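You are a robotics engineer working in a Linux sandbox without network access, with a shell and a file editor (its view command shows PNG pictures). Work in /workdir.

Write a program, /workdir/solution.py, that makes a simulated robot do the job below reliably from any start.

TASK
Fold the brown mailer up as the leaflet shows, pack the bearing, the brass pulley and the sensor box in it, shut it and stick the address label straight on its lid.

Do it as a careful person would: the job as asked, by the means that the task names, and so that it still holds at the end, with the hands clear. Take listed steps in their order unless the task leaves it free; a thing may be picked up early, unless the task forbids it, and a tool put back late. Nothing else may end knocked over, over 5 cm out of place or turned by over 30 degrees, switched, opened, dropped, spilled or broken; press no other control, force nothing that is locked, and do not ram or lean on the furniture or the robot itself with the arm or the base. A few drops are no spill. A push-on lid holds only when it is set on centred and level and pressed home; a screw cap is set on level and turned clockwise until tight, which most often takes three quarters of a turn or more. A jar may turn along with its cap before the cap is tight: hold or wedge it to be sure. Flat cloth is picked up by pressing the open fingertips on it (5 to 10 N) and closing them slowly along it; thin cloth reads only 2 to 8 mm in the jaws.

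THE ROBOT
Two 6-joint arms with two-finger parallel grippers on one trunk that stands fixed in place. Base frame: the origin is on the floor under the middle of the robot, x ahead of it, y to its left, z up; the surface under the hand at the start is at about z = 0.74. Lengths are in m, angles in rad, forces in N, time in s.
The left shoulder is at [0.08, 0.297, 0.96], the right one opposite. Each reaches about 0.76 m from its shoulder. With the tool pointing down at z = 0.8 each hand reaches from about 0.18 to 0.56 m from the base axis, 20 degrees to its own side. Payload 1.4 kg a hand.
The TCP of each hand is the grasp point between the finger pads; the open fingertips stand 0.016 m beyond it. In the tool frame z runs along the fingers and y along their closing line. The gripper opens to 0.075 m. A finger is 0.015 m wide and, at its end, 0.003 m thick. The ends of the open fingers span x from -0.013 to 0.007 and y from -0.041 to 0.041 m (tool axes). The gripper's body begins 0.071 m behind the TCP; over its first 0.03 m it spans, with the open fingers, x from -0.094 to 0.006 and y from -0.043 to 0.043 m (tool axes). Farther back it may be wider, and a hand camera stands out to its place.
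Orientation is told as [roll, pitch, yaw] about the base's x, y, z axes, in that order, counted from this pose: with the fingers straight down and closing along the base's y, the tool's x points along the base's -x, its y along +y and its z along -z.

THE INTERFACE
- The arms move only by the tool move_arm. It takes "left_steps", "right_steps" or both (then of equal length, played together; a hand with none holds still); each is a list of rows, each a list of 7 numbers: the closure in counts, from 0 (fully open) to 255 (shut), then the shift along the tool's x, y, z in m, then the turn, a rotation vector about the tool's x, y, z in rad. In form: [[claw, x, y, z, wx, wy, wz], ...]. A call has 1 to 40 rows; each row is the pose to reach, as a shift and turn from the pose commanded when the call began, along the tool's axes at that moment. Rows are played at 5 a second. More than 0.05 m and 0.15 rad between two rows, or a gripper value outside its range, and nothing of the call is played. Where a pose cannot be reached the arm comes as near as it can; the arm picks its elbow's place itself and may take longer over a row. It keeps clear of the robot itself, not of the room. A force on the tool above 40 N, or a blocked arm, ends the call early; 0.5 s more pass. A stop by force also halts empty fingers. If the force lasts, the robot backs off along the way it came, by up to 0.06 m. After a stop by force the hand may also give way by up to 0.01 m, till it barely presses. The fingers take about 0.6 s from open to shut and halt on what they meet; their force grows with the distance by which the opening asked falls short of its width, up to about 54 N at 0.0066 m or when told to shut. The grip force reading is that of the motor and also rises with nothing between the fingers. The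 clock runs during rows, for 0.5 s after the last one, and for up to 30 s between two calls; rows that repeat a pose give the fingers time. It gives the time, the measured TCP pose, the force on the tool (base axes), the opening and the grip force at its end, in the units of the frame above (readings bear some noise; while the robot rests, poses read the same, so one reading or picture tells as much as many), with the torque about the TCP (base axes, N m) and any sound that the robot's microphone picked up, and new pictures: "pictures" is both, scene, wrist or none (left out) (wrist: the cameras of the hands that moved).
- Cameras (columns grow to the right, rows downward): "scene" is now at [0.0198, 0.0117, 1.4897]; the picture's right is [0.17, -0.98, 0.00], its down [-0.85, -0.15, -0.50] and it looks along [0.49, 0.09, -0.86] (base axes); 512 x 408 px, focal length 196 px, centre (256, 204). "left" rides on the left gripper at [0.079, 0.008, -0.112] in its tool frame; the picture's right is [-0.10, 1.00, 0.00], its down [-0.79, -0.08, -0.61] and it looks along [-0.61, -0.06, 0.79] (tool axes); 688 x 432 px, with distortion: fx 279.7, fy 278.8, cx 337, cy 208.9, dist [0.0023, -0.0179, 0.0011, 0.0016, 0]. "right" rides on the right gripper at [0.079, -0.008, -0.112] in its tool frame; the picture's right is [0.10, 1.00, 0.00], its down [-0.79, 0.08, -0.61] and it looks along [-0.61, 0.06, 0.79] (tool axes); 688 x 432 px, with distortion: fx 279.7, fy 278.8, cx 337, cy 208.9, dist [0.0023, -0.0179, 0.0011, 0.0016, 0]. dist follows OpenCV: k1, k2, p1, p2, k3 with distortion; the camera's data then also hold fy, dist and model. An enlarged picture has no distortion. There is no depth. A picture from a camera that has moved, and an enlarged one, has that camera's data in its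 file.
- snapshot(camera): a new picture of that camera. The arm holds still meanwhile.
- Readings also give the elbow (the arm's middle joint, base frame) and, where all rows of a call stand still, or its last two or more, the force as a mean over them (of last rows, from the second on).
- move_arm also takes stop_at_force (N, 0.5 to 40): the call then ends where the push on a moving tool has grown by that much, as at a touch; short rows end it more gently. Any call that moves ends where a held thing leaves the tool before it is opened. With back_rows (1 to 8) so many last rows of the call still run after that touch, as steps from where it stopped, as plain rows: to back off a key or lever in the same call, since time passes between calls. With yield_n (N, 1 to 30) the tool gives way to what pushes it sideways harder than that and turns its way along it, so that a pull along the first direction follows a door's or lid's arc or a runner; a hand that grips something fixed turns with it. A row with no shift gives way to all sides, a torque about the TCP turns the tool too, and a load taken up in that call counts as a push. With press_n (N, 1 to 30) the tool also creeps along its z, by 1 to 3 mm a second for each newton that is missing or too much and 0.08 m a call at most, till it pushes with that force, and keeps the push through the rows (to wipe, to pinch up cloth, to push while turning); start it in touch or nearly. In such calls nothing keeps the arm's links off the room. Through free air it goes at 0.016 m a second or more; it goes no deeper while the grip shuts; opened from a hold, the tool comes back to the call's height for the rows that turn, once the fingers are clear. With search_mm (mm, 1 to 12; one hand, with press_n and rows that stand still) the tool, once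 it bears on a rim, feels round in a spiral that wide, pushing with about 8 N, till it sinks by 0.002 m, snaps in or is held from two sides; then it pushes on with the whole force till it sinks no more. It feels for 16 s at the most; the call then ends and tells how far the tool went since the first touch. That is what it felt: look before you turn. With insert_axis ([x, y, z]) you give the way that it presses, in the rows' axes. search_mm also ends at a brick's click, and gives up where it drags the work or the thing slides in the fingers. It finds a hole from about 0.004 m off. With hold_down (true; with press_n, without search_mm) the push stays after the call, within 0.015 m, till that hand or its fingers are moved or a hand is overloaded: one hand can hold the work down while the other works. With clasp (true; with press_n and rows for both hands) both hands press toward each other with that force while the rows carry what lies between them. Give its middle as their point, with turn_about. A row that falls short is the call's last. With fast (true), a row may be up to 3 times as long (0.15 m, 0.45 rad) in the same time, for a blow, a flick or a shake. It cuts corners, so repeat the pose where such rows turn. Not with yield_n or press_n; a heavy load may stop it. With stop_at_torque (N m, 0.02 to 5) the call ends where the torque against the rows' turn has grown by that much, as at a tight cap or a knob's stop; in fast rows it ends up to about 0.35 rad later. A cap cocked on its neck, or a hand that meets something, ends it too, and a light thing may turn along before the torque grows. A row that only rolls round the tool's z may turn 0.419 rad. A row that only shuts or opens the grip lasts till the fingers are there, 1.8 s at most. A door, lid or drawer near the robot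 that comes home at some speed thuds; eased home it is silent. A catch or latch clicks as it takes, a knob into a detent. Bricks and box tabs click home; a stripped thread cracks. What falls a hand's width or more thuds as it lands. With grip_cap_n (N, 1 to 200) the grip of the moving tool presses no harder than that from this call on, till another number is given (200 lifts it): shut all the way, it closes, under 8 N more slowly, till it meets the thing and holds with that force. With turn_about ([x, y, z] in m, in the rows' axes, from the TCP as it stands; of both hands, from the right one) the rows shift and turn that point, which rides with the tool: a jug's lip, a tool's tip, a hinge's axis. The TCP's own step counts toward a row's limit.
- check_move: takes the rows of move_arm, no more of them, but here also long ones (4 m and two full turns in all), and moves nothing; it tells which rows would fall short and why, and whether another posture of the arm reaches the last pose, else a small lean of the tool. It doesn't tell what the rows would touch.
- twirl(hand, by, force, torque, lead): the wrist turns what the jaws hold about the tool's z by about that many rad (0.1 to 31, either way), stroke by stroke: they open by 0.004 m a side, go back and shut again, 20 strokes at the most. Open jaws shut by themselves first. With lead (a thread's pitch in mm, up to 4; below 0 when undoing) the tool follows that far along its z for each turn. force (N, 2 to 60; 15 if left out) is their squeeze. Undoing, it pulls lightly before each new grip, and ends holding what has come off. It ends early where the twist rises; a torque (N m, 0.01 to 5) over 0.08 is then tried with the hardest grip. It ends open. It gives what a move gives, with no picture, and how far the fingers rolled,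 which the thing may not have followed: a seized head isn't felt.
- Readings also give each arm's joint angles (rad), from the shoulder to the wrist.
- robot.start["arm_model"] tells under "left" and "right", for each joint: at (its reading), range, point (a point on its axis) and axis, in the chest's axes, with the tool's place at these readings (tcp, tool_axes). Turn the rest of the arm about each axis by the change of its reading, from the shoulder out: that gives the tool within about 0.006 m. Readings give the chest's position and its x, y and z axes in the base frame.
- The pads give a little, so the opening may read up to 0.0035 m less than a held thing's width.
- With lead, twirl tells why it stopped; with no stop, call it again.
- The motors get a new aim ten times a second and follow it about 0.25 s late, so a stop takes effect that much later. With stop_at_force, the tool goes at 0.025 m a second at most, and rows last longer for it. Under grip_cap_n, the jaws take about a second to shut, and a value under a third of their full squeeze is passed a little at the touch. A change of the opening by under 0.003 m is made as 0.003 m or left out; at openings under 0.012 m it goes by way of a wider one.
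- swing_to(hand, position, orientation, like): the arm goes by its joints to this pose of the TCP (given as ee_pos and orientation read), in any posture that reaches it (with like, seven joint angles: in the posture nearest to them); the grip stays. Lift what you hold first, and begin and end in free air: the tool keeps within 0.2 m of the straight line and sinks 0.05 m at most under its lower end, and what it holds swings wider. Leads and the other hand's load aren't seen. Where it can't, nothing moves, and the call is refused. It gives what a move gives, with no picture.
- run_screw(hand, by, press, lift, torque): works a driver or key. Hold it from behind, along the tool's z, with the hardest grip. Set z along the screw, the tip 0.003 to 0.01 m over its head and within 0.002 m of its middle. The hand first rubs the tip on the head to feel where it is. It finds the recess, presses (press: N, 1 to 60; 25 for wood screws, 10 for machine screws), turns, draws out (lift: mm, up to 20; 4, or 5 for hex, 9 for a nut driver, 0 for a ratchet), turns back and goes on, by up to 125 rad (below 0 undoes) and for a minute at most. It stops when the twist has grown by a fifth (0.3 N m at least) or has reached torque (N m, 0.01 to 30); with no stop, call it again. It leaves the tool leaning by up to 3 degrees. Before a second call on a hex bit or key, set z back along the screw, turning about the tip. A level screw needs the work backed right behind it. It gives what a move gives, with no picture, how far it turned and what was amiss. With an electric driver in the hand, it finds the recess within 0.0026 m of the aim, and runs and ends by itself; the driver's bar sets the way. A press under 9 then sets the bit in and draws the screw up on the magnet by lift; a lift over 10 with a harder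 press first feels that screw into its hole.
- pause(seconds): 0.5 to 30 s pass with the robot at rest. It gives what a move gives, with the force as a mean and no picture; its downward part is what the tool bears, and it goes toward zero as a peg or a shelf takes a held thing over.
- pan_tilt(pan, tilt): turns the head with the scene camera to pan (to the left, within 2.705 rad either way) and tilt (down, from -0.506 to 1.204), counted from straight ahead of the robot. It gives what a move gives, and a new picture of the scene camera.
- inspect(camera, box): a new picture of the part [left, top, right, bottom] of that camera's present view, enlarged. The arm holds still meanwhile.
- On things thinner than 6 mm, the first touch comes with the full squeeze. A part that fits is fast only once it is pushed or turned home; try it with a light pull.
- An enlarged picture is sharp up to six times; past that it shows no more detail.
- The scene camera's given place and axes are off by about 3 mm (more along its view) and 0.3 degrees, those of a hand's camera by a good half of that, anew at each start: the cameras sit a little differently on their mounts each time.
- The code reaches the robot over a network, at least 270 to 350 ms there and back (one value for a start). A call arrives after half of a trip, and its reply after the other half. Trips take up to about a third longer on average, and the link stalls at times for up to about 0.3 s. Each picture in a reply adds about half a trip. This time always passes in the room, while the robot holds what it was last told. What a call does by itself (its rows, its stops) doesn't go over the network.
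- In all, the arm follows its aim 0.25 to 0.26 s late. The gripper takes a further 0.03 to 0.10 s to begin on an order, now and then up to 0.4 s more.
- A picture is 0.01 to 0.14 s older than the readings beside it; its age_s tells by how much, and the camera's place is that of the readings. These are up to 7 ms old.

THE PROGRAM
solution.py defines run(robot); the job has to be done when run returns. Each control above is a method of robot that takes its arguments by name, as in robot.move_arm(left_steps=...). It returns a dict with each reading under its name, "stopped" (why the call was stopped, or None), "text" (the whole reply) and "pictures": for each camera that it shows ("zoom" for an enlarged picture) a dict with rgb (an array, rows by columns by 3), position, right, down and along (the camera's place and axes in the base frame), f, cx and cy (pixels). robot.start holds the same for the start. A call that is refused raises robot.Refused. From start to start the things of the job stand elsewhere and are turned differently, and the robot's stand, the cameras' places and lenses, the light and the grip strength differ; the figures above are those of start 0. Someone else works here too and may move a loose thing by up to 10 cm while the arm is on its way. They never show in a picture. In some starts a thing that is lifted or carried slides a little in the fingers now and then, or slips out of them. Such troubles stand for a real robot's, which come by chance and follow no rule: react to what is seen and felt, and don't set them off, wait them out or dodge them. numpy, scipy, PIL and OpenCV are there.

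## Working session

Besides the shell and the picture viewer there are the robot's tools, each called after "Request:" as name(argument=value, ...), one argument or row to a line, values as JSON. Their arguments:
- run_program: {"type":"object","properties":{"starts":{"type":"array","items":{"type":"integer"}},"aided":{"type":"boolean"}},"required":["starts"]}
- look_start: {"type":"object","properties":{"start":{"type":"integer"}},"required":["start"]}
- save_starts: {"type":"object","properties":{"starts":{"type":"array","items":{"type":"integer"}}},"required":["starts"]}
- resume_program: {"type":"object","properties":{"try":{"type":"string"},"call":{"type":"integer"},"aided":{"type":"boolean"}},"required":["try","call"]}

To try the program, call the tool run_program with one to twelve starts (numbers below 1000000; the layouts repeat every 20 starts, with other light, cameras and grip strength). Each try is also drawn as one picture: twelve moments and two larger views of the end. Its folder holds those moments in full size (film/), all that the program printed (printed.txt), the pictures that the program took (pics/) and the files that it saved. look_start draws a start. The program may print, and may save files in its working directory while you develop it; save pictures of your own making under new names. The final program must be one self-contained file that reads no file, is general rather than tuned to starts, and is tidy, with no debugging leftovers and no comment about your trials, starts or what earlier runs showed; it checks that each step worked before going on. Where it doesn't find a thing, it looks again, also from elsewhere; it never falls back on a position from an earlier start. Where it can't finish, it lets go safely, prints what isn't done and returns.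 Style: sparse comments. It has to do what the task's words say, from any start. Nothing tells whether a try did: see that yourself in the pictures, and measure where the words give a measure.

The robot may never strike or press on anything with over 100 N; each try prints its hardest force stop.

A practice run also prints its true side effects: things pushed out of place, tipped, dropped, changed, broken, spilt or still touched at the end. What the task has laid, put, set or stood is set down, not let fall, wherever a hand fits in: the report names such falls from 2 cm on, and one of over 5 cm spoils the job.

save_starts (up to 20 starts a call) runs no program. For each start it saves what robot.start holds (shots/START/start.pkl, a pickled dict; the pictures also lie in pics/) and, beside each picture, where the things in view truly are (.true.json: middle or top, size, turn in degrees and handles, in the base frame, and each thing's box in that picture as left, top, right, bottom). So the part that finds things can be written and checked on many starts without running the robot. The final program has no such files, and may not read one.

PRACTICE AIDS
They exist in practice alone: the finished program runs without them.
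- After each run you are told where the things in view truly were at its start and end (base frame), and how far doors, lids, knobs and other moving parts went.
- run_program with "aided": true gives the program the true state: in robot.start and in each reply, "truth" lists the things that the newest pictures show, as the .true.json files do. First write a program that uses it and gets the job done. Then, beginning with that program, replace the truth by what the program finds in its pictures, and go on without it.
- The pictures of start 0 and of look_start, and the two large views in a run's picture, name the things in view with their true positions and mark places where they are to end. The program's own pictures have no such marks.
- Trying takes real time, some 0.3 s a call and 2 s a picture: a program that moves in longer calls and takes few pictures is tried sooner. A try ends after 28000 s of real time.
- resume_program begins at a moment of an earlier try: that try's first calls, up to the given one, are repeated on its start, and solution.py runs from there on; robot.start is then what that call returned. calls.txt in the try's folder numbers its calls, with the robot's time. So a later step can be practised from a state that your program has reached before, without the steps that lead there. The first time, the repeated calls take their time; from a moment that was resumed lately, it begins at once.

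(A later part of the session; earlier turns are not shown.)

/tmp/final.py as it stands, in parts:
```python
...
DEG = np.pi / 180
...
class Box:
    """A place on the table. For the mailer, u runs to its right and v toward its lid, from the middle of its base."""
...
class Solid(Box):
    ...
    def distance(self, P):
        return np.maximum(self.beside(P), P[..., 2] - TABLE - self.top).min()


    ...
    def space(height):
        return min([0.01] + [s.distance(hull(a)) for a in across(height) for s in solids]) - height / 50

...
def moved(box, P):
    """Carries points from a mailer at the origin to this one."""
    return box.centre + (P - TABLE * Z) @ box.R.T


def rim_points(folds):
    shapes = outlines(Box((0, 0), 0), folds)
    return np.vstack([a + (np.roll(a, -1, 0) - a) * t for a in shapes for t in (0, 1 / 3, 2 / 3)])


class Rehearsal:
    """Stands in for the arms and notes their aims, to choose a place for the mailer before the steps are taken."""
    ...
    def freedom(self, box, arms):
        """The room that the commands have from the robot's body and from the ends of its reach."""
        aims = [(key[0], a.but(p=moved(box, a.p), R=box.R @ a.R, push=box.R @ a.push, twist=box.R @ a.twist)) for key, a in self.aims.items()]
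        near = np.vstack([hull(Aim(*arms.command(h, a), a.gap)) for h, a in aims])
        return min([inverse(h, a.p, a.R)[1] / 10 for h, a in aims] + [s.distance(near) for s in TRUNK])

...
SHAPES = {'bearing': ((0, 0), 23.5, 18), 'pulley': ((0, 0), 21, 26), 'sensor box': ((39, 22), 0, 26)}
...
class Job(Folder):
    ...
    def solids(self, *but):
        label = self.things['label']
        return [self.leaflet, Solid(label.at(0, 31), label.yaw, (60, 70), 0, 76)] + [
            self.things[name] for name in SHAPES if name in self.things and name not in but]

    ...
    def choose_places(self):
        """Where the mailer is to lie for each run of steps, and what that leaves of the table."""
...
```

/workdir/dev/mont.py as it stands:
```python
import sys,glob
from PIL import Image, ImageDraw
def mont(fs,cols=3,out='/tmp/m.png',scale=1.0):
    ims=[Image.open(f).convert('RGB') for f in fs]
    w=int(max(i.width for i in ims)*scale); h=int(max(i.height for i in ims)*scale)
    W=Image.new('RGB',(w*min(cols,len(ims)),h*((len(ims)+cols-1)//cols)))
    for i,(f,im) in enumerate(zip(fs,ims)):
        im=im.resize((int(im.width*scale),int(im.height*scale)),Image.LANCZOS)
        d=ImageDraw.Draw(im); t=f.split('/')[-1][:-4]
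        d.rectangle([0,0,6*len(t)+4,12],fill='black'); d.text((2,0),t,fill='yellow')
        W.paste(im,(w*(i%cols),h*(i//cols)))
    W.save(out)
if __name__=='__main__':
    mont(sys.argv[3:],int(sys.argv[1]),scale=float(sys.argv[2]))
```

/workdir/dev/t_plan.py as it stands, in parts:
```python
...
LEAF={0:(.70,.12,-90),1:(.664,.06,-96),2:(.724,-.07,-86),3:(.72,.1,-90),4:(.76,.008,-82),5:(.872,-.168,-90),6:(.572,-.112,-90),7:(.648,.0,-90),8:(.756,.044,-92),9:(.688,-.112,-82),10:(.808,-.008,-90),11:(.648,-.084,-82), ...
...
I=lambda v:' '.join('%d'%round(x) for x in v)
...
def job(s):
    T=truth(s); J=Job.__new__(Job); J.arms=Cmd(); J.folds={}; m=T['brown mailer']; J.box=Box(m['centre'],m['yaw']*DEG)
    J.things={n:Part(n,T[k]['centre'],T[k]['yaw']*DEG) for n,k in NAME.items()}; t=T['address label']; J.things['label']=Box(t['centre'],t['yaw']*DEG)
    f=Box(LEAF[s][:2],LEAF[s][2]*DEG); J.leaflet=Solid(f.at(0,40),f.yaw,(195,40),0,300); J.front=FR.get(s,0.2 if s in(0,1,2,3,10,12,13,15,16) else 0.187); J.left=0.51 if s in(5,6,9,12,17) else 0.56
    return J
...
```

```bash
cd /workdir; cat src/c_fold.py
```

```text
# ---------------------------------------------------------------- folding

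def polar(angle):
    return np.array([np.cos(angle * DEG), np.sin(angle * DEG)])


def span(a, b, step):
    return np.linspace(a, b, int(np.ceil(abs(b - a) / step)) + 1)


def blend(t, keys):
    return np.array([np.interp(t, list(keys), column) for column in zip(*keys.values())])


class Folder:
    """Folds the mailer. Places are in mm: toward the hand's own side, toward the lid, and up."""

    def __init__(self, arms, box):
        self.arms, self.box = arms, box
        self.rise = {h: 0.0 for h in HANDS}

    def axes(self, h):
        return self.box.R * [-SIDE[h], 1, 1]

    def place(self, h, at, R, gap, push, finger):
        """The aim that puts the middle of the fingertips, or the tip toward `finger`, at this place."""
        M = self.axes(h)
        lever = np.zeros(3) if finger is None else R[:, 1] * np.sign(R[:, 1] @ M @ finger) * gap * MM / 2
        p = self.box.centre + M @ at * MM + Z * self.rise[h]
        return Aim(p - lever, R, gap * MM, M @ push, np.cross(lever, M @ push))

    def aim(self, h, at, pose, gap=0, push=(0, 0, 0), finger=None):
        """pose: the camera's turn from the front to the hand's own side, then the leans to that side and the front."""
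        yaw, out, front = np.array(pose) * DEG
        lean = self.axes(h) @ [np.tan(out), 1e-9 - np.tan(front), 0]
        R = tool(self.box.yaw + np.pi / 2 - SIDE[h] * yaw, lean, np.arctan(np.linalg.norm(lean)))
        corner = max(4 * R[2, 0], -6 * R[2, 0]) + 2.5 * abs(R[2, 1])
        return self.place(h, at + corner * Z, R, gap, push, finger)

    def slanted(self, h, at, up, edge, push=(0, 0, 0), gap=0, finger=None):
        """Fingers that slant along `up`, their pads along `edge` and the camera away from it."""
        M, up = self.axes(h), unit(up)
        x = M @ unit((up @ edge) * up - edge)
        return self.place(h, at, np.column_stack([x, np.cross(x, M @ up), -M @ up]), gap, push, finger)

    def touched(self, h, sunk=3):
        """Takes the height at which the fingertip bears as the true one."""
        a = self.arms.aim[h]
        self.rise[h] += np.clip(self.arms.pose(h)[0][2] - a.p[2] - sunk * MM - 0.1 * MM * a.push[2], -8 * MM, 8 * MM)

    def hold(self, h, u, v, pose, force=18):
        a = self.aim(h, (u, v, 2.6), pose)
        return [a.but(Z * z * MM) for z in (70, 22, 11, 7, 3.5, 0)] + [a.but(push=-Z * f) for f in (1, 2, 4, force)]

    def land(self, h, at, pose, gap=0, finger=None):
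        a = self.aim(h, (*at, 0), pose, gap, finger=finger)
        return ([a.but(Z * z * MM) for z in (70, 22, 11, 7, 3.5, 0, -3)]
                + [self.aim(h, (*at, -3), pose, gap, (0, 0, -f), finger) for f in (1, 2, 4)])

    def clear(self, h, by=0.07):
        a = self.arms.aim[h].but(push=0 * Z, twist=0 * Z)
        return [a, a.but(Z * by)]

    def pry(self, h, hinge, length, pose, thrust, lift, angle):
        """Presses a pad on the edge of a flat panel and turns the panel up by friction."""
        A = self.arms
        hinge = np.array([*hinge, 0.0])

        def at(t, out=0.0, push=(0, 0), spin=(0, 0)):
            c, s = polar(t)
            radial, across = s * Z + c * X, c * Z - s * X
            f = -push[0] * X - push[1] * Z - spin[0] * radial + spin[1] * across
            return self.aim(h, hinge + (length + out) * radial, pose, 70, f, X)

        def turning(angles):
            return [at(t, spin=(thrust * (1 - t / 300), lift * min(1, 0.15 + t / 12))) for t in angles]

        first = 390 / length
        for attempt in range(5):
            if attempt:
                A.go({h: [at(12), at(12, 11)] + self.land(h, (hinge + (length + 11) * X)[:2], pose, 70, X)[2:]})
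            self.touched(h)
            way = [at(0, s, (f, 5)) for s, f in ((10, 1), (10, 2), (8, 3), (4, 3.5), (0, 3.5), (0, 4.5))]
            way += [at(0, 0, (f, 5)) for f in span(5.5, max(5.5, thrust), 2)]
            way += [at(0, 0, (thrust, down)) for down in (3, 1, 0)]
            A.go({h: way + turning(first * np.array([0.12, 0.37, 0.62, 1]))})
            self.note('edge', h, OTHER[h])
            if (at(0).p - A.pose(h)[0]) @ self.axes(h) @ X < 0.022:
                break
        return turning(span(1.6 * first, angle, 0.9 * first)), [at(angle - 8, spin=(thrust / 3, lift / 3)), at(angle - 15, 2), at(angle - 15, 14)]

    def pinch(self, h, grip, wide, force):
        """Comes from the side to a panel that has been turned up a little, and shuts the jaws on it."""
        side, under = self.axes(h) @ X, grip.R[:, 1] * SIDE[h]
        way = [grip.but(side * u * MM + Z * z * MM - under * 0.008, gap=wide * MM + 0.016)
               for u, z in ((36, 30), (36, 8), (34, 0), (22, 0), (10, 0))]
        self.arms.go({h: way + [grip.but(gap=wide * MM)] + [grip] * 5}, grip_cap_n=force)
        if self.arms.gap(h) > CARD / 2:
            return True
        self.arms.go({h: way[::-1]}, grip_cap_n=200)
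        return False

    def on_ear(self, h, wall, push=0.0):
        """The aim for jaws that hold a front ear, with the front wall at this angle."""
        c, s = polar(wall)
        t, n = np.array([0, -c, s]), np.array([0, s, c])
        up = unit([0.64 - 0.12 * s, 0.2, 0.75])
        w = unit(up - (up @ t) * t)
        return self.slanted(h, (85, -51.5, 1.3) + 36 * t + 17 * w, up, -t, push * (n - 0.5 * X))

    def front_wall(self, h, flat=True):
        """Turns up an ear, if it is still flat, and lifts the front wall by it."""
        A, o = self.arms, OTHER[h]
        pose = (-5, 4, 0)
        A.go({h: [self.aside(h)] + (self.land(h, (144, -72), pose, 70, X) if flat else []), o: self.hold(o, 36, -24, (58, 34, -4), 21)})
        if flat:
            up, off = self.pry(h, (85, -72), 48.3, pose, 6, 3, 48)
            A.go({h: up + up[-1:] + off})
        if not self.pinch(h, self.on_ear(h, 0), 24, 18):
            return
        self.note('ear pinched', h, o, look=(85, -70))
        way = [self.on_ear(h, t, min(7.5, t / 3)) for t in span(6, 64, 7)]
        A.go({h: way + way[-1:]})
        self.note('lifted', h, o, look=(85, -70))
        free = self.on_ear(h, 28).but(gap=0.024)
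        A.go({h: [self.on_ear(h, 44, 2), self.on_ear(h, 28), free, free, free.but(-free.R[:, 2] * 0.04)]}, grip_cap_n=200)

    def on_wall(self, h, wall, gap=0, push=(0, 0), depth=24, u=72, least=72):
        """The aim for jaws astride the end of the front wall, the outer pad on its top edge."""
        t, n = np.array([0, *polar(180 - wall)]), np.array([0, *polar(90 - wall)])
        hand = np.array([0, *polar(180 - max(wall, least))])
        slant = np.interp(wall, (40, 76), (32, 41)) * DEG
        p = (u, -51.5, 1.3) + 54 * t - depth * hand - 1.3 * n * (gap > 0)
        return self.slanted(h, np.maximum(p, (0, -200, 6)), np.cos(slant) * hand + np.sin(slant) * X, -X, (0, *push), gap, -Y)

    def front_over(self, h):
        """Gets behind the front wall, pushes it up, then grips it and bends it over."""
        A, o = self.arms, OTHER[h]
        if not A.aim[o].push.any():
            A.go({o: self.hold(o, 36, -24, (58, 34, -4), 21)})
        start = self.on_wall(h, 15, 70, least=82).but(-self.axes(h) @ Y * 0.010)
        way = [self.aim(h, (115, -75, 80), (45, 28, -2), 70), start.but(Z * 0.055), start.but(Z * 0.015), start]
        way += [self.on_wall(h, 18, 70, (2, -0.5)), self.on_wall(h, 20, 70, (5, 1))]
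        for t in span(26, 76, 8):
            thrust, across = np.interp(t, (35, 70), (4.5, 0)), np.interp(t, (20, 34, 76), (1.5, 4.5, 5.5))
            push = across * polar(90 - t) - thrust * polar(180 - t)
            way.append(self.on_wall(h, t, np.interp(t, (30, 76), (70, 34)), push, np.interp(t, (35, 76), (20, 24))))
        A.go({h: way + way[-1:]})
        self.note('pushed', h, o, look=(0, -51))
        A.go({h: [self.on_wall(h, 76, 20, (4, 0)), self.on_wall(h, 78, 0, (2, -1))] + [self.on_wall(h, 80, 0, (0, -3))] * 4})
        self.note('gripped', h, o, look=(0, -51))
        A.go({o: self.clear(o, 0.03) + [self.aside(o)]})
        way = [self.on_wall(h, t, 0, (0, -5)).but(twist=-0.3 * self.box.u) for t in span(86, 144, 8)]
        A.go({h: way + way[-1:]})
        self.note('bent', h, look=(0, -51))
        free = self.on_wall(h, 82).but(gap=0.03)
        way = [self.on_wall(h, t, 0, (0, -3)) for t in span(130, 82, 12)]
        A.go({h: way + [free, free, free.but(Z * 0.05)]})
        self.note('released', h, look=(0, -51))

    def on_wing(self, h, wall, push=(0, 0)):
        """The aim for jaws that hold a wing, with the back wall and the lid at this angle."""
        t = np.array([0, *polar(min(wall * 1.04, 141))])
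        up = unit([0.66, -0.28, 0.7])
        p = np.array([77, *((51.5, 1.3) + 53 * polar(wall))]) + 58 * t + 30 * unit(up - (up @ t) * t) - 8 * up
        return self.slanted(h, p, up, t, (0, *push))

    def press_wall(self, h, wall, force=0.0, above=0.0):
        """The aim for a fingertip on the outside of the back wall, bent far over."""
        v, z = (51.5, 1.3) + 43 * polar(wall) + 1.3 * polar(wall - 90)
        return self.aim(h, (45, v, z + above), (90, 28, -15), 0, (0, *(force * polar(max(wall, 154) + 90))))

    def crease_back(self, h):
        """Presses the back wall down so far that it springs back nearly upright; this hand follows with the wing."""
        A, o = self.arms, OTHER[h]
        beside = self.aim(o, (145, 15, 65), (30, 32, -8))
        A.go({o: self.clear(o, 0.02) + [beside, self.press_wall(o, 131, 0, 35), self.press_wall(o, 131, 0, 5)]})
        way = [(132, 1), (135, 3), (138, 5), (143, 7), (148, 9), (152, 11), (155, 13), (157, 15)] + [(158, 16.5)] * 3
        A.go({h: [self.on_wing(h, t, (0, -2)) for t, _ in way], o: [self.press_wall(o, t, f) for t, f in way]})
        self.note('wall down', h, o, look=(0, 51))
        A.go({h: [self.on_wing(h, t, (0, -2.5)) for t in (150, 143, 136, 136, 136)],
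              o: [self.press_wall(o, 150, 6), self.press_wall(o, 143, 2), self.press_wall(o, 133), self.press_wall(o, 133, 0, 35), beside]})
        A.go({o: [self.aside(o)]})

    def back_wall(self, h, flat=True):
        """Turns up a wing of the lid, if it is still flat, and by it bends the back wall over; False if the jaws miss it."""
        A, o = self.arms, OTHER[h]
        pose = (-10, 6, 18)
        A.go({h: self.land(h, (133, 166), pose, 70, X)[:10 if flat else 1], o: self.clear(o, 0.04) + self.hold(o, 55, 150, (35, 24, 24))})
        if flat:
            up, off = self.pry(h, (77, 166), 45, pose, 6.5, 3.5, 55)
            A.go({h: up + up[-1:] + off})
        if not self.pinch(h, self.on_wing(h, 0), 28, 14):
            return False
        self.note('wing pinched', h, o)
        A.go({o: self.clear(o, 0.05) + self.hold(o, 40, 5, (80, 21, 3), 21)})
        way = [self.on_wing(h, t, min(3.5, t / 6) * polar(90 + t)) for t in span(6, 74, 10)]
        A.go({h: way + [self.on_wing(h, t) for t in (62, 50, 38)]})
        A.go({o: self.clear(o, 0.06) + self.hold(o, 132, -5, (-15, 32, -6), 22)})
        self.note('moved', h, o)
        way = [self.on_wing(h, t, t / 32 * polar(np.interp(t, (0, 105, 136), (90, 195, 265)))).but(-Z * 0.004 * (t < 110))
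               for t in span(50, 136, 10)]
        A.go({h: way + way[-1:]})
        self.note('wall 136', h, o, look=(0, 51))
        self.crease_back(h)
        way = [self.on_wing(h, t, (0, (90 - t) / 15)) for t in span(126, 90, 12)]
        free = way[-1].but(gap=0.03)
        A.go({h: way + [free, free, free.but(-free.R[:, 2] * 0.05)]}, grip_cap_n=200)
        self.note('released', h, o, look=(0, 51))
        return True

    def steady(self, h, box=None, depth=26, u=56):
        """Grips the front wall, slides the mailer to a new place and presses it down there; False if the jaws miss it."""
        def at(wall, gap=0, down=0):
            return self.on_wall(h, wall, gap, (0, -down), depth, u)
        A, wide = self.arms, at(73).but(gap=0.05)
        A.go({h: [self.aside(h), wide.but(Z * 0.055), wide, at(77).but(gap=0.03)] + [at(82)] * 4})
        if A.gap(h) < CARD / 2:
            return False
        self.box = box or self.box
        A.go({h: [at(84)] * 2 + [at(86, 0, 4), at(88, 0, 16)]}, step=0.02)
        return A.gap(h) > CARD / 2

    def aside(self, h):
        return self.aim(h, (165, -20, 110), (30, 15, 8))

    def sweep(self, h, end, poses, back):
        """Sweeps an ear of the back (end 1) or front (end -1) wall through the angles that the poses are given for."""
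        A, first, last = self.arms, min(poses), max(poses)

        def at(t, r=36, push=0.0):
            u, v = (85, 56 if end > 0 else 53) + r * polar(-t) + 4 * polar(90 - t)
            f = push * polar(-90 - t)
            return self.aim(h, (u, v * end, 19 if end > 0 else 14), blend(t, poses), 0, (f[0], f[1] * end, 0))

        side, start = self.axes(h) @ X, at(first, 42)
        A.go({h: [start.but(side * 0.04 + Z * 0.06), start.but(side * 0.03 + Z * 0.01), start]})
        way = [at(t, 38, max(0, t / 110, (t - 110) / 16)) for t in span(first + 20, last, 15)]
        A.go({h: way + way[-1:]})
        self.note('ear over', h, look=(85, 0))
        way = [at(t) for t in span(last - 20, back, 20)]
        A.go({h: way + [way[-1].but(side * 0.04 + Z * 0.05)]})
        self.note('ear free', h, look=(85, 0))

    def ears(self, h):
        """Folds both ears of a side in; the back one takes two strokes, as the hand has to get round the wing."""
        self.sweep(h, 1, {-30: (5, 55, 24), 30: (0, 55, 30), 95: (-10, 58, 28)}, 65)
        self.sweep(h, -1, {-30: (55, 28, 18), 0: (55, 28, 18), 75: (75, 32, 10), 156: (82, 45, -5)}, 75)
        self.sweep(h, 1, {20: (90, 47, 43), 60: (90, 44, 34), 120: (90, 41, 26), 156: (90, 41, 30)}, 75)

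    def upright(self, h):
        """Pulls the back wall upright by its ear."""
        def at(wall, gap=0, push=0, u=85):
            v, z = (51.5, 1.3) + 30 * polar(wall) + 25 * polar(wall + 90)
            return self.aim(h, (u, v, z - 3), (0, 0, 0.6 * wall - 8), gap, (0, -push / 4, -push)).but(twist=self.box.u * push / 35)
        A = self.arms
        wide = at(72, 50, u=88)
        A.go({h: [wide.but(Z * 0.06 - self.box.v * 0.02), wide.but(Z * 0.02), wide, at(72, 20)] + [at(72)] * 4}, grip_cap_n=200)
        A.go({h: [at(77, 0, 3), at(83, 0, 6), at(89, 0, 9)] + [at(94, 0, 11)] * 3})
        self.note('ear down', h, look=(85, 0))
        free = at(90, 30)
        A.go({h: [at(90, 0, 3), at(90)] + [free] * 3 + [free.but(Z * 0.05 - self.box.v * 0.03)]})
        self.note('let go', h, look=(85, 0))

    def let_go(self, h, gap=0.03, by=0.07):
        a = self.arms.aim[h].but(push=0 * Z, twist=0 * Z)
        self.arms.go({h: [a] + [a.but(gap=gap)] * 3 + [a.but(-a.R[:, 2] * by, gap=gap), self.aside(h)]}, grip_cap_n=200)

    def side_top(self, h, thrust=5.5, lower=0):
        """Turns up the inner wall of a side and bends it well over; on a high arc the outer of its two creases gives."""
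        A, v, pose = self.arms, -30, (-6, 6, 20)
        A.go({h: self.land(h, (212, v), pose, 70, X)})
        way = self.pry(h, (125, v), 75.5, pose, thrust, 2, 24)[0]
        way += [self.aim(h, (u, v, z - lower * share), (-6, out, 20), 70, (-f, 0, 0), X) for u, z, out, f, share in (
            (187, 40, 8, thrust, 0.4), (180, 48, 10, 0.9 * thrust, 0.7), (171, 54, 11, 4, 1), (159, 57, 11, 3, 1), (145, 55, 10, 2.2, 1),
            (128, 48, 8, 1.5, 0.4), (114, 42, 6, 1, 0))]
        A.go({h: way + [self.aim(h, (109, v, 37), pose, 70, (-0.5, 0, -1), X)] * 2})
        self.note('top bent', h, look=(120, 0))
        A.go({h: [self.aim(h, (u, v, z), pose, 70, finger=X) for u, z in ((118, 52), (140, 70), (165, 85))] + [self.aside(h).but(gap=OPEN)]})

    def side_wall(self, h):
        """Lifts the outer wall by its edge till it stays ajar, then gets under it; gives whether it has come upright."""
        A = self.arms

        def at(u, z, push=(0, 0)):
            return self.aim(h, (u, -20, z), (0, 42, 22), 75, (push[0], 0, push[1]), X)

        def arc(t, radius, thrust=0.0):
            across = np.interp(t, (0, 20, 35, 90), (0.5, 3, 4.3, 4)) * (1 if thrust else min(1, t / 50))
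            return at(*(88.3, 1.3) + radius * polar(t) + 2 * polar(t - 90), across * polar(t + 90) - thrust * polar(t))

        A.go({h: [at(185, 50), at(168, 20), at(160, 8), at(156, 4)]})
        A.settle(h, tries=1)
        way = [at(u, 3, (-f, 0)) for u, f in ((149, 0.5), (143, 2), (142, 4.5))]
        way += [arc(t, 54, np.interp(t, (25, 55), (4.5, 2.5))) for t in (5, 9, 14, 22, 31, 40, 48, 55, 55)]
        A.go({h: way})
        self.note('side ajar', h, look=(120, 0))
        way = [at(128, 38), at(140, 28), at(154, 22), at(154, 9), at(146, 6), at(136, 6)]
        for _ in range(3):
            way += [arc(t, np.interp(t, (12, 40, 90), (41, 38, 38))) for t in span(12, 92, 10)]
            A.go({h: way + way[-1:]})
            self.note('side up', h, look=(85, 0))
            if ((A.pose(h)[0] - way[-1].p) @ self.axes(h) < (0.014, 0.03, 0.0115)).all():
                return True
            way = [at(106, 46), at(128, 38), at(144, 24), at(140, 10)]
        return False

    def side_down(self, h):
        """Squeezes the inner wall down over the ears, then rolls and drags it lower till its tab clicks into the slot."""
        A = self.arms

        def at(z, out, gap, inward, down):
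            return self.aim(h, (90, -20, z), (0, out, 22), gap, (-inward, 0, -down), X)

        def rolled(roll, down, grip):
            return self.on_side(h, 0, down, 20, -roll).but(twist=SIDE[h] * self.box.v * min(1, roll / 8) * grip / 30)

        def there_and_back(most, grip):
            return ((grip, [rolled(roll, 7 + roll / 3, grip) for roll in (0, *span(0, most, 5), most, most)]),
                    (12, [rolled(roll, 5, 10) for roll in (*span(most, 0, 6), 0, 0)]))

        def strokes():
            for ridge in (0, 26, 30, 30):
                if ridge:
                    yield 200, [at(22, 8, 20, 1, 1), at(27, 22, 26, 3, 1), at(32, 40, 27, 3, 1)] + [
                        at(31, 40, 24, 2, down) for down in (3, 8, ridge, ridge, 8, 2)]
                    yield 200, [at(33, 38, 28, 3, 1), at(37, 27, 36, 3.5, 1)] + squeeze[2:]
                yield from there_and_back(20 if h == 'right' else 11, 20)
                yield from there_and_back(14 if h == 'right' else 9, 54)

        squeeze = [at(39, 34, 44, 4, 1), at(37, 27, 42, 3.5, 1), at(33, 20, 40, 3, 1.5), at(26, 10, 38, 2, 3), at(20, 2, 36, 1, 3)]
        squeeze += [at(20, 0, gap, 1, 2) for gap in (28, 20, 14)] + [rolled(0, 2, 0)] * 7
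        A.clicked = False
        A.go({h: [at(40, 40, 56, 4, 0.5)] + squeeze[:5]}, grip_cap_n=200)
        A.go({h: squeeze[5:]}, grip_cap_n=14)
        self.note('stroke 0', h, look=(85, 0))
        for k, (grip, way) in enumerate(strokes()):
            off = (A.pose(h)[0] - self.on_side(h, z=20).p) @ self.axes(h)
            if A.clicked or k % 6 == 0 and not (2 * CARD < A.gap(h) < 0.03 and (abs(off) < (0.02, 0.03, 0.02)).all()):
                break
            A.go({h: way}, grip_cap_n=grip)
            self.note('stroke %d' % (k + 1), h, look=(85, 0))
        A.go({h: [self.on_side(h, 0, 4, 20)] * 2}, grip_cap_n=20)
        A.go({h: [self.on_side(h, 44, 0, 20)] * 3 + [self.on_side(h, 44, z=75)]}, grip_cap_n=200)
        return A.clicked

    def on_side(self, h, gap=0, down=0, z=26, out=0):
        return self.aim(h, (85 - out / 2, -20, z), (0, out, 22), gap, (0, 0, -down))

    def hold_side(self, h, box=None):
        """Grips a finished side wall, slides the mailer to a new place and presses it down there."""
        over = [] if self.arms.aim[h].push.any() else [self.on_side(h, 30, z=70)]
        self.arms.go({h: over + [self.on_side(h, 30)] + [self.on_side(h)] * 5}, grip_cap_n=200)
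        self.box = box or self.box
        way = [self.on_side(h, 0, f).but(twist=SIDE[h] * self.box.v * f / 30) for f in (0, 0, 4, 12)]
        self.arms.go({h: way}, step=0.02)

    def by_wing(self, h, u, v, gap, push=(0, 0, 0), z=110):
        """The aim for jaws that come from the side, astride the upright lid; the left ones pass under the tuck flap."""
        up, edge = ((0.83, 0.03, 0.56), -Z) if h == 'left' else ((0.76, -0.03, 0.65), Z)
        return self.slanted(h, (u, 53 + v, z), up, edge, push, gap)

    def hold_lid(self, h):
        way = [self.aside(h), self.by_wing(h, 150, 0, 44, z=150), self.by_wing(h, 125, 0, 44), self.by_wing(h, 56, 0, 44)]
        self.arms.go({h: way + [self.by_wing(h, 56, 0, 0)] * 6 + [self.by_wing(h, 56, 0, 0, (0, 0, -7))]}, grip_cap_n=200)

    def wing(self, h):
        """Sweeps a wing forward with one finger till it is inside the jaws."""
        path = (145, 22, 0, 0), (111, 20, 0, 0), (110, 0, 0.5, 1), (107, -18, 1, 2), (96, -30, 1.5, 1.5), (78, -33, 2, 0), (64, -31, 2, -0.5), (52, -27, 2, 0)
        self.arms.go({h: [self.by_wing(h, 145, 0, 54, z=125)] + [self.by_wing(h, u, v + 27, 54, (-inward, -forward, 0)) for u, v, inward, forward in path]})
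        self.note('wing over', h, OTHER[h], look=(85, 50))

    def first_wing(self, h):
        """Squeezes the wing so far that it springs back square."""
        A = self.arms
        self.wing(h)
        A.go({h: [self.by_wing(h, 51, -7, 17, (-1, 0, 0))] * 5}, grip_cap_n=200)
        A.go({h: [self.by_wing(h, u, -7, gap) for u, gap in ((62, 17), (75, 17), (100, 20), (135, 20))] + [self.aside(h)]})
        self.note('wing free', h, OTHER[h], look=(85, 50))

    def last_wing(self, h):
        """Folds the second wing while the other hand holds the tuck flap, then holds the lid through it."""
        A, o = self.arms, OTHER[h]
        way = [self.aside(o).but(Z * 0.09)] + [self.on_lid(o, 89, along, 0, gap) for along, gap in ((165, 36), (112, 36))]
        A.go({o: way + [self.on_lid(o, 89, 112)] * 5 + [self.on_lid(o, 89, 112, push=(-8, 0))]})
        self.note('flap pinched', h, o, look=(0, 50))
        for _ in range(3):
            A.go({h: [self.by_wing(h, 56, 0, gap) for gap in (0, 30, 44, 44)]})
            self.wing(h)
            A.go({h: [self.by_wing(h, 51, -7, 17, (-1, 0, 0))] * 2 + [self.by_wing(h, 52, -1.3, 0)] * 4 + [self.by_wing(h, 52, -1.3, 0, (0, 0, -7))]})
            self.note('wing squeezed', h, o, look=(85, 50))
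            if A.gap(h) > 1.4 * CARD:
                break
        else:
            raise Failed('a wing of the lid does not fold')
        A.go({o: [self.on_lid(o, 89, along, 0, gap) for along, gap in ((112, 0), (112, 30), (112, 30), (165, 30))]})

    def on_lid(self, h, lid, along, over=0.0, gap=0, push=(0, 0), lean=None, finger=None):
        """The aim for jaws at the lid's far edge; `lid` is its slope, `along` and `over` count from its hinge."""
        t, n = np.array([0, *polar(180 - lid)]), np.array([0, *polar(90 - lid)])
        hand = t if lean is None else np.array([0, *polar(90 + lean)])
        return self.slanted(h, (-10, 52.3, 54.5) + along * t + over * n, hand + 0.85 * X, -X, push[0] * t + push[1] * n, gap, finger)

    def flap(self, h):
        """Pushes the tuck flap over with one finger while the other hand holds the lid, then squeezes it against the lid."""
        A, o = self.arms, OTHER[h]
        held, rest, bias = A.aim[o], None, 0.0

        def at(angle, radius, force=0.0, toward=0.0, gap=54):
            up, front = radius * polar(angle)
            return self.on_lid(h, 89, 100 + up, 3 - front - give, gap, force * polar(-90 - toward), finger=-Y)

        def push(way):
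            A.go({h: way, o: [held.but(push=held.push - self.box.v * f, twist=self.box.u * f * 0.06) for f in (a.push @ self.box.v for a in way)]})
            tip = (A.pose(h)[0] - self.on_lid(h, 89, 100, 3, 54, finger=-Y).p) / MM
            return np.array([tip[2], -tip @ self.box.v - 0.3 * np.linalg.norm(way[-1].push)])

        for attempt in range(5):
            give, r = bias, 35.0
            start = self.on_lid(h, 89, 138, 20, 54, finger=-Y)
            A.go({h: [start.but(Z * 0.032), start], o: [held] * 2})
            A.settle(h)
            if attempt:
                tip = push([at(a, r, 1.5, a) for a in (0, 15, 30, 40, 40)])
                t, force = np.arctan2(tip[1] - bias, tip[0]) / DEG, 4.5
            else:
                tip = push([at(a, 38, f, a) for a, f in ((0, 2), (4, 4), (8, 5), (8, 5))])
                t, force, rest, bias = 10.0, 7.0, A.pose(o)[0], np.clip(tip[1] - 6.5, -8, 12)
                give, r = bias, 38.0
            for _ in range(20):
                tip = push([at(min(t + lead, 112), r, force, min(t + 18, 100)) for lead in (6, 12, 12)])
                give = bias + np.clip(2 * (rest - A.pose(o)[0]) @ self.box.v / MM, -6, 10)
                tip[1] -= give
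                was, t, reach = t, np.arctan2(tip[1], tip[0]) / DEG, np.linalg.norm(tip)
                self.note('flap %.0f r %.0f give %.0f force %.1f' % (t, reach, give, force), h, o, look=(0, 50))
                r, force = np.clip(reach + 2, 36, 40), min(force + np.clip((was + 12 - t) / 8, -1.5, 0.8), 14)
                if t > 95 or not 18 < reach < 43:
                    break
            if t > 95 and reach < 43:
                way = [self.on_lid(h, 89, along, 1.5 - give / 2, gap, (-share * force, 0), finger=Y) for along, gap, share in
                       ((89, 44, 0.85), (88, 38, 0.8), (85, 33, 0.7), (82, 29, 0.5), (82, 26, 0.3), (82, 26, 0.15), (82, 26, 0.1))]
                A.go({h: way, o: [held]}, grip_cap_n=200)
                self.note('flap held', h, o, look=(0, 50))
                if (A.pose(h)[0] - way[-1].p) @ self.box.v < 0.009 and A.gap(h) < 0.03:
                    return
            way = [at(a, 60, gap=74) for a in span(np.clip(t, 40, 100), 20, 20)]
            A.go({h: way[:1] + way, o: [held]})
        raise Failed('the tuck flap does not fold')

    def shut(self, h):
        """Squeezes the tuck flap, lowers the lid by it and lets the flap spring out behind the front wall."""
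        A = self.arms
        o = OTHER[h]
        A.go({o: [self.by_wing(o, u, -5, gap) for u, gap in ((52, 0), (52, 14), (52, 14), (75, 16), (100, 20), (135, 20))] + [self.aside(o)]})
        self.note('flap squeezed', h, look=(0, 50))
        way = [self.on_lid(h, t, 82, 1.5, 26, finger=Y).but(push=-Z * 4, twist=self.box.u * 0.15) for t in span(84, 37, 10)]
        A.go({h: way + way[-1:]})
        self.note('lowered', h, look=(0, 0))
        A.go({h: [self.on_lid(h, t, 81, 1.3, gap, (0, -3), lean, Y) for t, lean, gap in
                  ((31, 55, 26), (26, 55, 26), (22, 53, 26), (18, 50, 27), (18, 50, 27))]})
        self.note('entered', h, look=(0, 0))
        A.go({h: [self.on_lid(h, t, 80, 1.3, gap, (0, -3.5), lean, Y) for t, lean, gap in ((17, 35, 33), (15, 15, 46), (13, 8, 56))]})
        self.note('unrolled', h, look=(0, 0))
        A.go({h: [self.on_lid(h, t, 80, 1.3, 56, (0, -f), 8, Y) for t, f in ((10, 5), (4, 7), (0, 9), (-1, 10), (-1, 10))]})
        self.note('home', h, look=(0, 0))
        way = [self.on_lid(h, 0, 80, 1.3, 56, (0, -f), 8, Y) for f in (6, 3, 1.5, 0)]
        A.go({h: way + [way[-1].but(Z * z * MM) for z in (3, 6, 10, 15, 22, 32, 50, 100)]})
        self.note('off', h, look=(0, 0))

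    def press_lid(self, h):
        a = self.aim(h, (0, -36, 51), (90, 25, 5))
        way = [a.but(Z * z * MM) for z in (70, 45, 35, 28, 22, 16, 11, 7, 3.5, 0)] + [a.but(push=-Z * f) for f in (2, 4, 7, 7, 3, 1.5, 0)]
        self.arms.go({h: way + [a.but(Z * z * MM) for z in (3, 6, 10, 15, 20, 30, 40, 70)]})

    def shove(self, box):
        """Pushes the mailer on to a new place with a fingertip of each hand on its front wall."""
        def way(h, places):
            return [self.aim(h, (60, v, z), (90, 22, 8)) for v, z in places]
        ways = {h: [self.aside(h)] + way(h, ((-76, 90), (-74, 32), (-58, 30))) for h in HANDS}
        self.box = box
        self.arms.go({h: ways[h] + way(h, ((-57, 30), (-57, 30), (-72, 32), (-75, 90))) + [self.aside(h)] for h in HANDS}, step=0.02)
```

```bash
cd /workdir/dev; cat > t_9.py <<'E'
from t_plan import *
import t_plan
t_plan.LEAF[9]=(.58,-.092,-82)
J=job(9); J.slack=0; t0=time.time(); J.choose_places()
print({k:I([*b.centre[:2]*1000,b.yaw/DEG]) for k,b in J.places.items()},I([1000*x for x in J.space.values()]),time.time()-t0)
F=Folder
fixed=J.solids(*SHAPES)
print('label',J.things['label'].centre, 'front',J.front)
for nm,steps in (('front',((F.front_wall,'right'),(F.front_over,'right'))),('back',((F.back_wall,'right'),))):
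  R=Rehearsal({},0.075,*steps)
  print(nm)
  for yaw in (-90,-82,-74):
    for y in (-0.05,0.0,0.05,0.1,0.15):
      o=''
      for x in (0.30,0.32,0.34,0.36,0.38):
        b=Box((x,y),yaw*DEG)
        P=moved(b,R.cloud); rim=moved(b,rim_points({}))
        o+='  %3d %3d %3d %3d |'%(J.leaflet.distance(rim)*1000,J.leaflet.distance(P)*1000,fixed[1].distance(P)*1000,R.freedom(b,J.arms)*1000)
      print(yaw,'%5.2f'%y,o)
E
python3 t_9.py; cat /tmp/smoke.txt | tail -3; ls ../runs | tail -3
```

```text
{'walls': '310 -10 -82', 'right': '405 30 -90', 'left': '405 -10 -90', 'lid': '410 15 -90'} 3 18 18 13.05470895767212
label [ 0.443 -0.44   0.74 ] front 0.187
front
-90 -0.05    13  13  97 -20 |   -6  -6  85  -1 |  -25 -25  75  13 |  -39 -39  68   4 |  -39 -39  65  -6 |
-90  0.00     6   6 127 -21 |  -13 -13 113  -1 |  -32 -32 105  18 |  -38 -38 101  10 |  -39 -39  94   0 |
-90  0.05     0   0 165 -21 |  -17 -17 155  -1 |  -35 -35 147  18 |  -39 -39 141  17 |  -39 -39 137   4 |
-90  0.10     0   0 209 -21 |  -17 -17 201  -1 |  -35 -35 194  18 |  -38 -38 190  23 |  -38 -38 185   6 |
-90  0.15     0   0 254 -21 |  -13 -13 248  -1 |  -24 -24 243  18 |  -29 -29 239  12 |  -30 -30 234  -3 |
-82 -0.05    18  18  79  -4 |   -1  -1  68   2 |  -21 -21  65  -7 |  -39 -39  65 -18 |  -38 -38  62 -32 |
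-82  0.00    11  11 109  -4 |   -8  -8 105   5 |  -28 -28  95  -4 |  -39 -39  86 -17 |  -36 -36  81 -37 |
-82  0.05     4   4 155  -4 |  -15 -15 149   8 |  -35 -35 140  -3 |  -38 -38 134 -20 |  -36 -36 131 -42 |
-82  0.10    -2  -2 202  -5 |  -21 -21 194  10 |  -36 -36 188  -7 |  -39 -39 183 -31 |  -37 -37 181 -33 |
-82  0.15    13  13 248  -5 |    7   7 241   6 |    0   0 236 -17 |   -9  -9 233 -22 |  -24 -24 231 -36 |
-74 -0.05    13  13  66 -19 |   -6  -6  65 -15 |  -25 -25  65 -27 |  -39 -39  64 -43 |  -37 -37  64 -62 |
-74  0.00     6   6 103 -19 |  -13 -13  94 -17 |  -32 -32  89 -31 |  -39 -39  89 -56 |  -36 -36  86 -57 |
-74  0.05     0   0 148 -17 |  -19 -19 142 -22 |  -39 -39 139 -49 |  -39 -39 138 -51 |  -36 -36 136 -52 |
-74  0.10     1   1 196 -15 |   -8  -8 191 -40 |  -12 -12 189 -42 |  -22 -22 187 -44 |  -33 -33 186 -48 |
-74  0.15    42  42 244 -28 |   22  22 241 -31 |    2   2 239 -38 |  -14 -14 237 -52 |  -23 -23 236 -66 |
back
-90 -0.05    13  13  51 -16 |   -6  -6  59   3 |  -25 -25  67  13 |  -39 -39  70  10 |  -39 -39  63   7 |
-90  0.00     6   6  72 -15 |  -13 -13  75   4 |  -32 -32  81  20 |  -38 -38  88  27 |  -39 -39  96  27 |
-90  0.05     0   0 115 -14 |  -17 -17 119   5 |  -35 -35 127  25 |  -39 -39 135  24 |  -39 -39 141  10 |
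-90  0.10     0   0 165 -13 |  -17 -17 168   6 |  -35 -35 173  16 |  -38 -38 181   3 |  -38 -39 186  -9 |
-90  0.15     0   0 214 -12 |  -13 -13 217   4 |  -24 -24 221  -7 |  -29 -37 227 -20 |  -30 -39 233 -32 |
-82 -0.05    18  18  72  -6 |   -1  -1  72  -9 |  -21 -21  68 -12 |  -39 -39  62 -14 |  -38 -38  56 -16 |
-82  0.00    11  11 102   4 |   -8  -8 108  15 |  -28 -28 100  11 |  -39 -39  93   8 |  -36 -38  93   4 |
-82  0.05     4   4 149   4 |  -15 -15 151  24 |  -35 -35 141  21 |  -38 -38 132   7 |  -36 -39 126  -5 |
-82  0.10    -2  -2 196   5 |  -21 -21 194  11 |  -36 -36 186   0 |  -39 -39 179 -13 |  -37 -37 175 -26 |
-82  0.15    13   7 244  -2 |    7 -11 240 -13 |    0 -30 233 -25 |   -9 -39 228 -37 |  -24 -39 225 -50 |
-74 -0.05    13   7  78 -34 |   -6 -11  69 -36 |  -25 -31  63 -38 |  -39 -39  58 -40 |  -37 -39  58 -41 |
-74  0.00     6   0 104 -14 |  -13 -18  93  -9 |  -32 -38  93 -12 |  -39 -39  91 -15 |  -36 -39  91 -18 |
-74  0.05     0  -5 145  -5 |  -19 -25 137  10 |  -39 -39 132   5 |  -39 -39 129  -7 |  -36 -39 129 -21 |
-74  0.10     1 -12 191 -12 |   -8 -32 185  -5 |  -12 -39 181 -17 |  -22 -39 179 -30 |  -33 -39 179 -42 |
-74  0.15    42 -19 238 -19 |   22 -39 234 -31 |    2 -39 230 -42 |  -14 -39 229 -54 |  -23 -39 229 -66 |
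1917 lines
fold_side failed: a side wall does not latch
093_start125
093_start126
093_start129
```

```bash
cd /workdir; ls runs/093_start129 | head -30; ./lg 093_start129 | head -60
```

```text
calls.txt
film
film.png
log.txt
pics
printed.txt
solution.py
state_blank.pkl
state_cal.pkl
state_cal2.pkl
state_clear.pkl
state_plan.pkl
state_pry.pkl
state_survey.pkl
## 093_start129
 4 look (272 -187 -70) seen 0.77 err(3 4 0.3) | 
 6 look (272 -188 -70) seen 0.76 err(3 3 0.2) | 
 8 bearing 0.95 (405 44) err(4 4) tilt 0 
 8 pulley 0.92 (379 175) err(3 5) tilt 0 
 8 sensor box 0.87 (236 260) err(3 4 0) tilt 0 
 8 label 0.94 (447 -438) err(4 2 0) tilt 0 
== survey: call 9 sim 27 real 111
 14 look (272 -188 -70) seen 0.76 err(3 3 0.2) | 
cal [3, 3] [-1.5 2.4 -3.5 5.5 1.6 0.5] [ 1.2 -2. 1.7 -1.8 -0.8 0.6] [3.6 0.2 0.2]
== cal: call 15 sim 50 real 168
places {'walls': '310 -30 -82', 'right': '405 30 -90', 'left': '405 -10 -90', 'lid': '410 15 -90'} space 3 18 18 pivot 331 -24 leaflet 580 -92 -82 edges 190 514
== plan: call 15 sim 50 real 190
 18 pulley 0.88 (382 179) err(6 9) tilt 0 space 53 grip [ 0. 15. 0. 0.08]
 22 [81] shut: l(307 229 5) e(1 -1 -1) g41 F(0 0 0)
 24 [84] lifted: l(306 228 41) e(0 -2 -1) g41 F(-1 1 -4)
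 25 [88] parked [0.44 0.36] True: l(456 348 44) e(-1 1 2) g41 F(0 -1 -2)
 29 bearing 0.95 (407 48) err(6 8) tilt 0 space 76 grip [ 0. 15. 0. 0.08]
 33 [106] shut: l(174 208 4) e(-1 -1 -1) g46 F(-1 2 0)
 35 [108] lifted: l(176 208 41) e(1 0 -1) g46 F(2 -2 -1)
 36 [113] parked [0.32 0.36] True: l(499 233 43) e(1 -1 2) g46 F(0 1 -2)
 39 look (272 -188 -70) seen 0.76 err(3 3 0.2) | 
 42 bearing 1.05 (325 351) err(3 5) tilt 0 
 42 pulley 0.99 (449 349) err(5 6) tilt 0 
 42 sensor box 0.96 (236 260) err(3 4 0) tilt 0 
== clear: call 43 sim 125 real 323
 43 [126] cage 24 turn -12 of -12 [(array([-138, 58]), (0, 0)), (array([138, -58]), (0, -8))]:
 46 [137] landed: l(153 73 -1) e(1 0 -1) g0 F(-1 0 6) r(152 -72 5) e(-1 0 4) g0 F(0 -1 8)
 47 [139] seated: l(147 66 -1) e(9 8 0) g0 F(4 3 3) r(137 -61 5) e(-1 -3 0) g0 F(2 -3 3)
 48 [142] slid: l(244 174 -1) e(-14 -1 0) g0 F(-3 -1 4) r(-2 -7 6) e(10 -12 3) g0 F(3 -1 3)
 49 [144] trimmed: l(252 180 -1) e(-18 3 0) g0 F(-4 1 4) r(-11 -2 6) e(10 -16 3) g0 F(4 -4 4)
 52 look (311 -38 -84) seen 0.94 err(3 4 -0.1) | 
 52 [151] space 4:
== blank: call 53 sim 153 real 377
 58 look (311 -38 -84) seen 0.95 err(3 4 -0.2) | 
 58 [168] space 4:
cal [6, 6] [-1.8 2.8 -3.6 5.5 1.5 0.7] [ 1.1 -1.4 1.1 -1.9 -0.8 0.5] [ 1.8 -0.8 0.1]
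== cal2: call 59 sim 181 real 437
 61 look (311 -38 -84) seen 0.92 err(3 4 -0.1) | 
base land(12 -1 0) rise 3 push(2 -1 0) 7(-23 4 11)1.4
base land(10 -1 0) rise 3 push(-1 -1 1) 7(-2 -2 6)8.7
out0 land(9 -1 0) rise 5 push(-2 1 1) 7(-26 6 10)1.0
level land(12 -1 0) rise 2 push(-1 -2 0) 7(-2 -2 5)7.2
out15 land(11 0 0) rise 2 push(-2 1 1) 7(-21 0 13)1.3
t4 land(10 -1 0) rise 2 push(-1 -1 1) 7(-1 -1 5)6.2
t9 land(11 -2 0) rise 3 push(-3 -2 1) 7(-30 3 11)1.1
flat land(10 -2 0) rise 3 push(-3 -1 0) 7(-3 -1 6)8.5
near land(6 -1 0) rise 3 push(-3 -2 0) 7(-23 4 12)1.1
!! 6 of 12 ["rightn: row 8 (row 8: the arm would meet the robot's body; short by 0.003 m and 0.0 rad)"]
!! -1 of 9 ["rightn: row 1 (row 1: the arm would meet the robot's body; short by 0.005 m and 0.0 rad)"]
!! -1 of 8 ["rightn: row 1 (row 1: the arm would meet the robot's body; short by 0.02 m and 0.07 rad)"]
front land(11 -2 6) rise -3 push(11 -2 6) 7(11 -2 6)1.1 10(-32 10 18)0.5
!! 0 of 4 ["rightn: row 2 (row 2: the arm would meet the robot's body; short by 0.008 m and 0.035 rad)"]
out-6 land(18 -6 4) rise 8 push(14 -6 6) 7(-19 3 4)0.4
base land(20 -5 0) rise 1 push(13 -6 -1) 7(-3 -6 4)0.7 10(-18 0 11)0.9
== pry: call 127 sim 321 real 771
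131 look (311 -37 -84) seen 0.92 err(3 4 -0.1) front=-1 right front ear=-0 | 
131 [326] space 4:
133 [337] edge: r(77 -66 19) e(-21 2 4) g70 F(1 -1 0) l(44 -30 -2) e(8 -6 -8) g0 F(-1 0 20)
138 look (309 -34 -87) seen 0.75 err(3 3 0.0) front=-1 right front ear=1 | 
```

```bash
cd /workdir; ls runs/093_start129/pics | head; ls shots/9/pics shots/9; cat shots/9/pics/*scene*.true.json | head -c 1500; python3 dev/mont.py 2 1.6 shots/9/pics/000_scene.png runs/093_start129/pics/$(ls runs/093_start129/pics | grep scene | grep png | sed -n 2p); grep -n "def find_leaflet" -A25 src/b_see.py
```

```text
000_left.json
000_left.png
000_right.json
000_right.png
000_scene.json
000_scene.png
002_scene.json
002_scene.png
003_zoom.json
003_zoom.png
shots/9:
pics
start.pkl

shots/9/pics:
000_left.json
000_left.png
000_left.true.json
000_right.json
000_right.png
000_right.true.json
000_scene.json
000_scene.png
000_scene.true.json
{"time_s": 0.0, "things": [{"name": "brown mailer", "centre": [0.269, -0.191, 0.741], "size": [0.176, 0.103, 0.003], "yaw": -70.0, "tilt": 0, "foot_top_z": [0.74, 0.743], "box": [274, 202, 337, 251]}, {"name": "bearing", "centre": [0.401, 0.04, 0.749], "size": [0.047, 0.047, 0.018], "yaw": -127.0, "tilt": 0, "foot_top_z": [0.74, 0.758], "box": [224, 187, 238, 201]}, {"name": "brown mailer inside", "top": [0.273, -0.19, 0.743], "size": [0.132, 0.076], "yaw": -70.0}, {"name": "brass pulley", "centre": [0.376, 0.17, 0.753], "size": [0.042, 0.042, 0.026], "yaw": -142.0, "tilt": 0, "foot_top_z": [0.74, 0.766], "box": [185, 197, 199, 211]}, {"name": "sensor box", "centre": [0.233, 0.256, 0.753], "size": [0.078, 0.044, 0.026], "yaw": -110.0, "tilt": 0, "foot_top_z": [0.74, 0.766], "box": [146, 237, 178, 260]}, {"name": "address label", "centre": [0.443, -0.44, 0.815], "size":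 [0.052, 0.078, 0.0], "yaw": -113.0, "tilt": 0, "foot_top_z": [0.815, 0.816], "box": [365, 150, 384, 173]}, {"name": "brown mailer right outer wall", "centre": [0.309, -0.299, 0.741], "moves": "turns", "axis": [-0.94, -0.34, 0.0], "pivot": [0.3, -0.274, 0.741], "now": -0.0, "shut_open": [90.0, 0.0], "box": [320, 195, 352, 228]}, {"name": "brown mailer right back ear", "centre": [0.378, -0.265, 0.741], "handles": [[0.38, -0.283, 0.741]], "moves": "turns", "axis": [-0.94, -0.34, 0.0], "pivot": [0.372, -0.244, 0.741], "now": 0.0, "shut_open": [90.0, 0.0], "box": [312, 188, 330, 201]}, {"name": "brown mailer back wa352:def find_leaflet(view):
353-    """The middle of the leaflet's foot, with v pointing behind it."""
354-    step, half, centre = 0.004, 0.24, np.array([0.68, 0, TABLE])
355-
356-    def template(yaw):
357-        u, v, _ = np.moveaxis(grid(half, step) @ rot(Z * yaw), -1, 0)
358-        paper = (abs(u) < LEAFLET) & (v > 0) & (v < 0.03)
359-        frame = (abs(u) < LEAFLET + 0.03) & (abs(v) < 0.03) & ~paper
360-        return paper / paper.sum() - frame / frame.sum()
361-
362-    rgb = view.rgb.astype(np.float32)
363-    image = view.plan(np.minimum(rgb[..., 0], rgb[..., 2]) - abs(rgb[..., 0] - rgb[..., 2]), centre, half + 0.25, step)
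364-    _, shift, yaw = best_match(image, template, np.arange(-120, -59, 2) * DEG, step, cv2.TM_CCORR)
365-    return Box(centre + shift, yaw)
366-
367-
368-def table_edge(view, start, way):
369-    """How far from the start the blue table top can be seen to reach that way."""
370-    k = np.arange(0, 0.35, 0.002)
371-    P = start + k[:, None, None] * way + np.arange(-0.15, 0.15, 0.005)[:, None] * np.cross(Z, way) * (1 + 2 * abs(way[0]))
372-    blue = np.percentile(-sample(view.warmth, view.pixel(P)), 70, axis=1)
373-    return start + way * k[np.flatnonzero(blue < 0.6 * np.median(blue[:30])).min(initial=len(k) - 1)]
```

View /tmp/m.png

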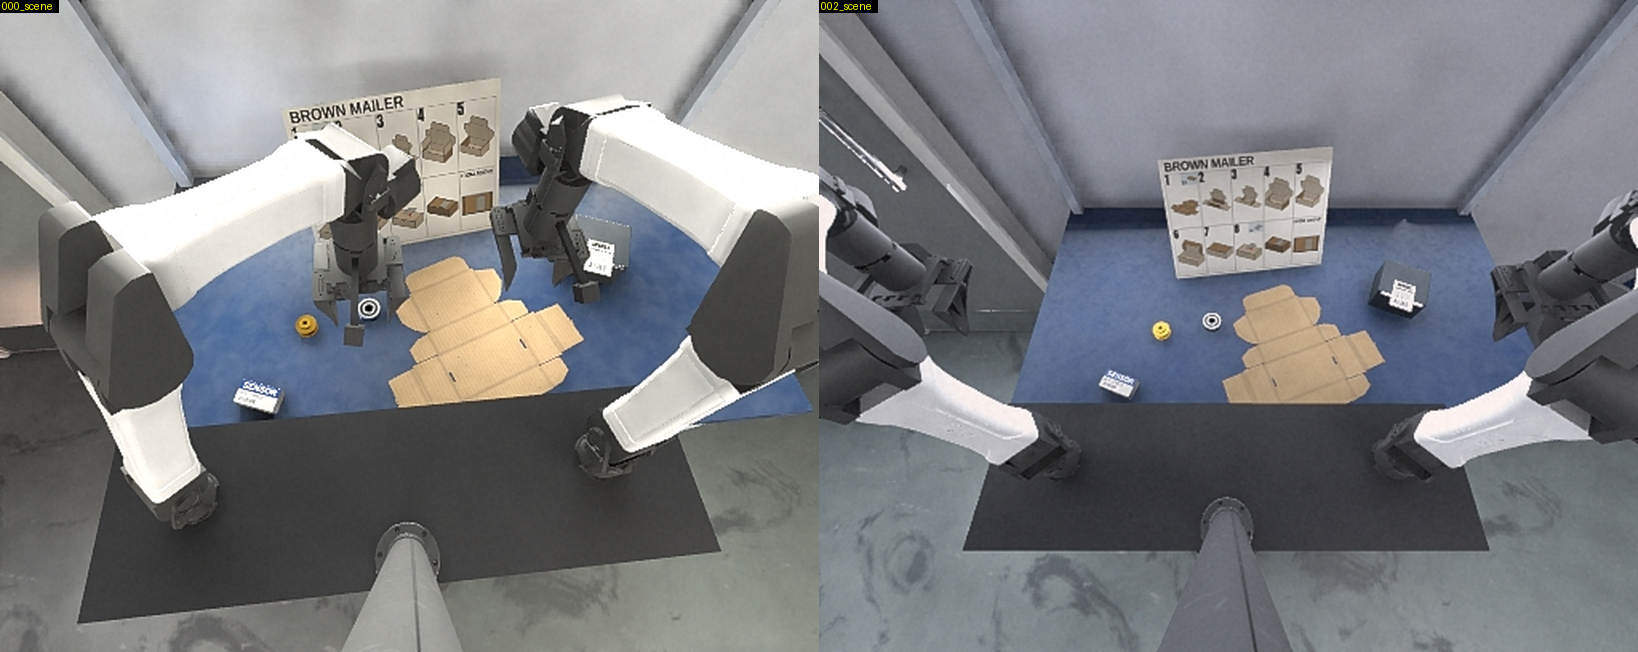

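```bash
cd /workdir; cp -r src src_old8; ./mk label; tail -3 solution.py
```

```text
def run(robot): staged(robot, STAGES, 'label')
```

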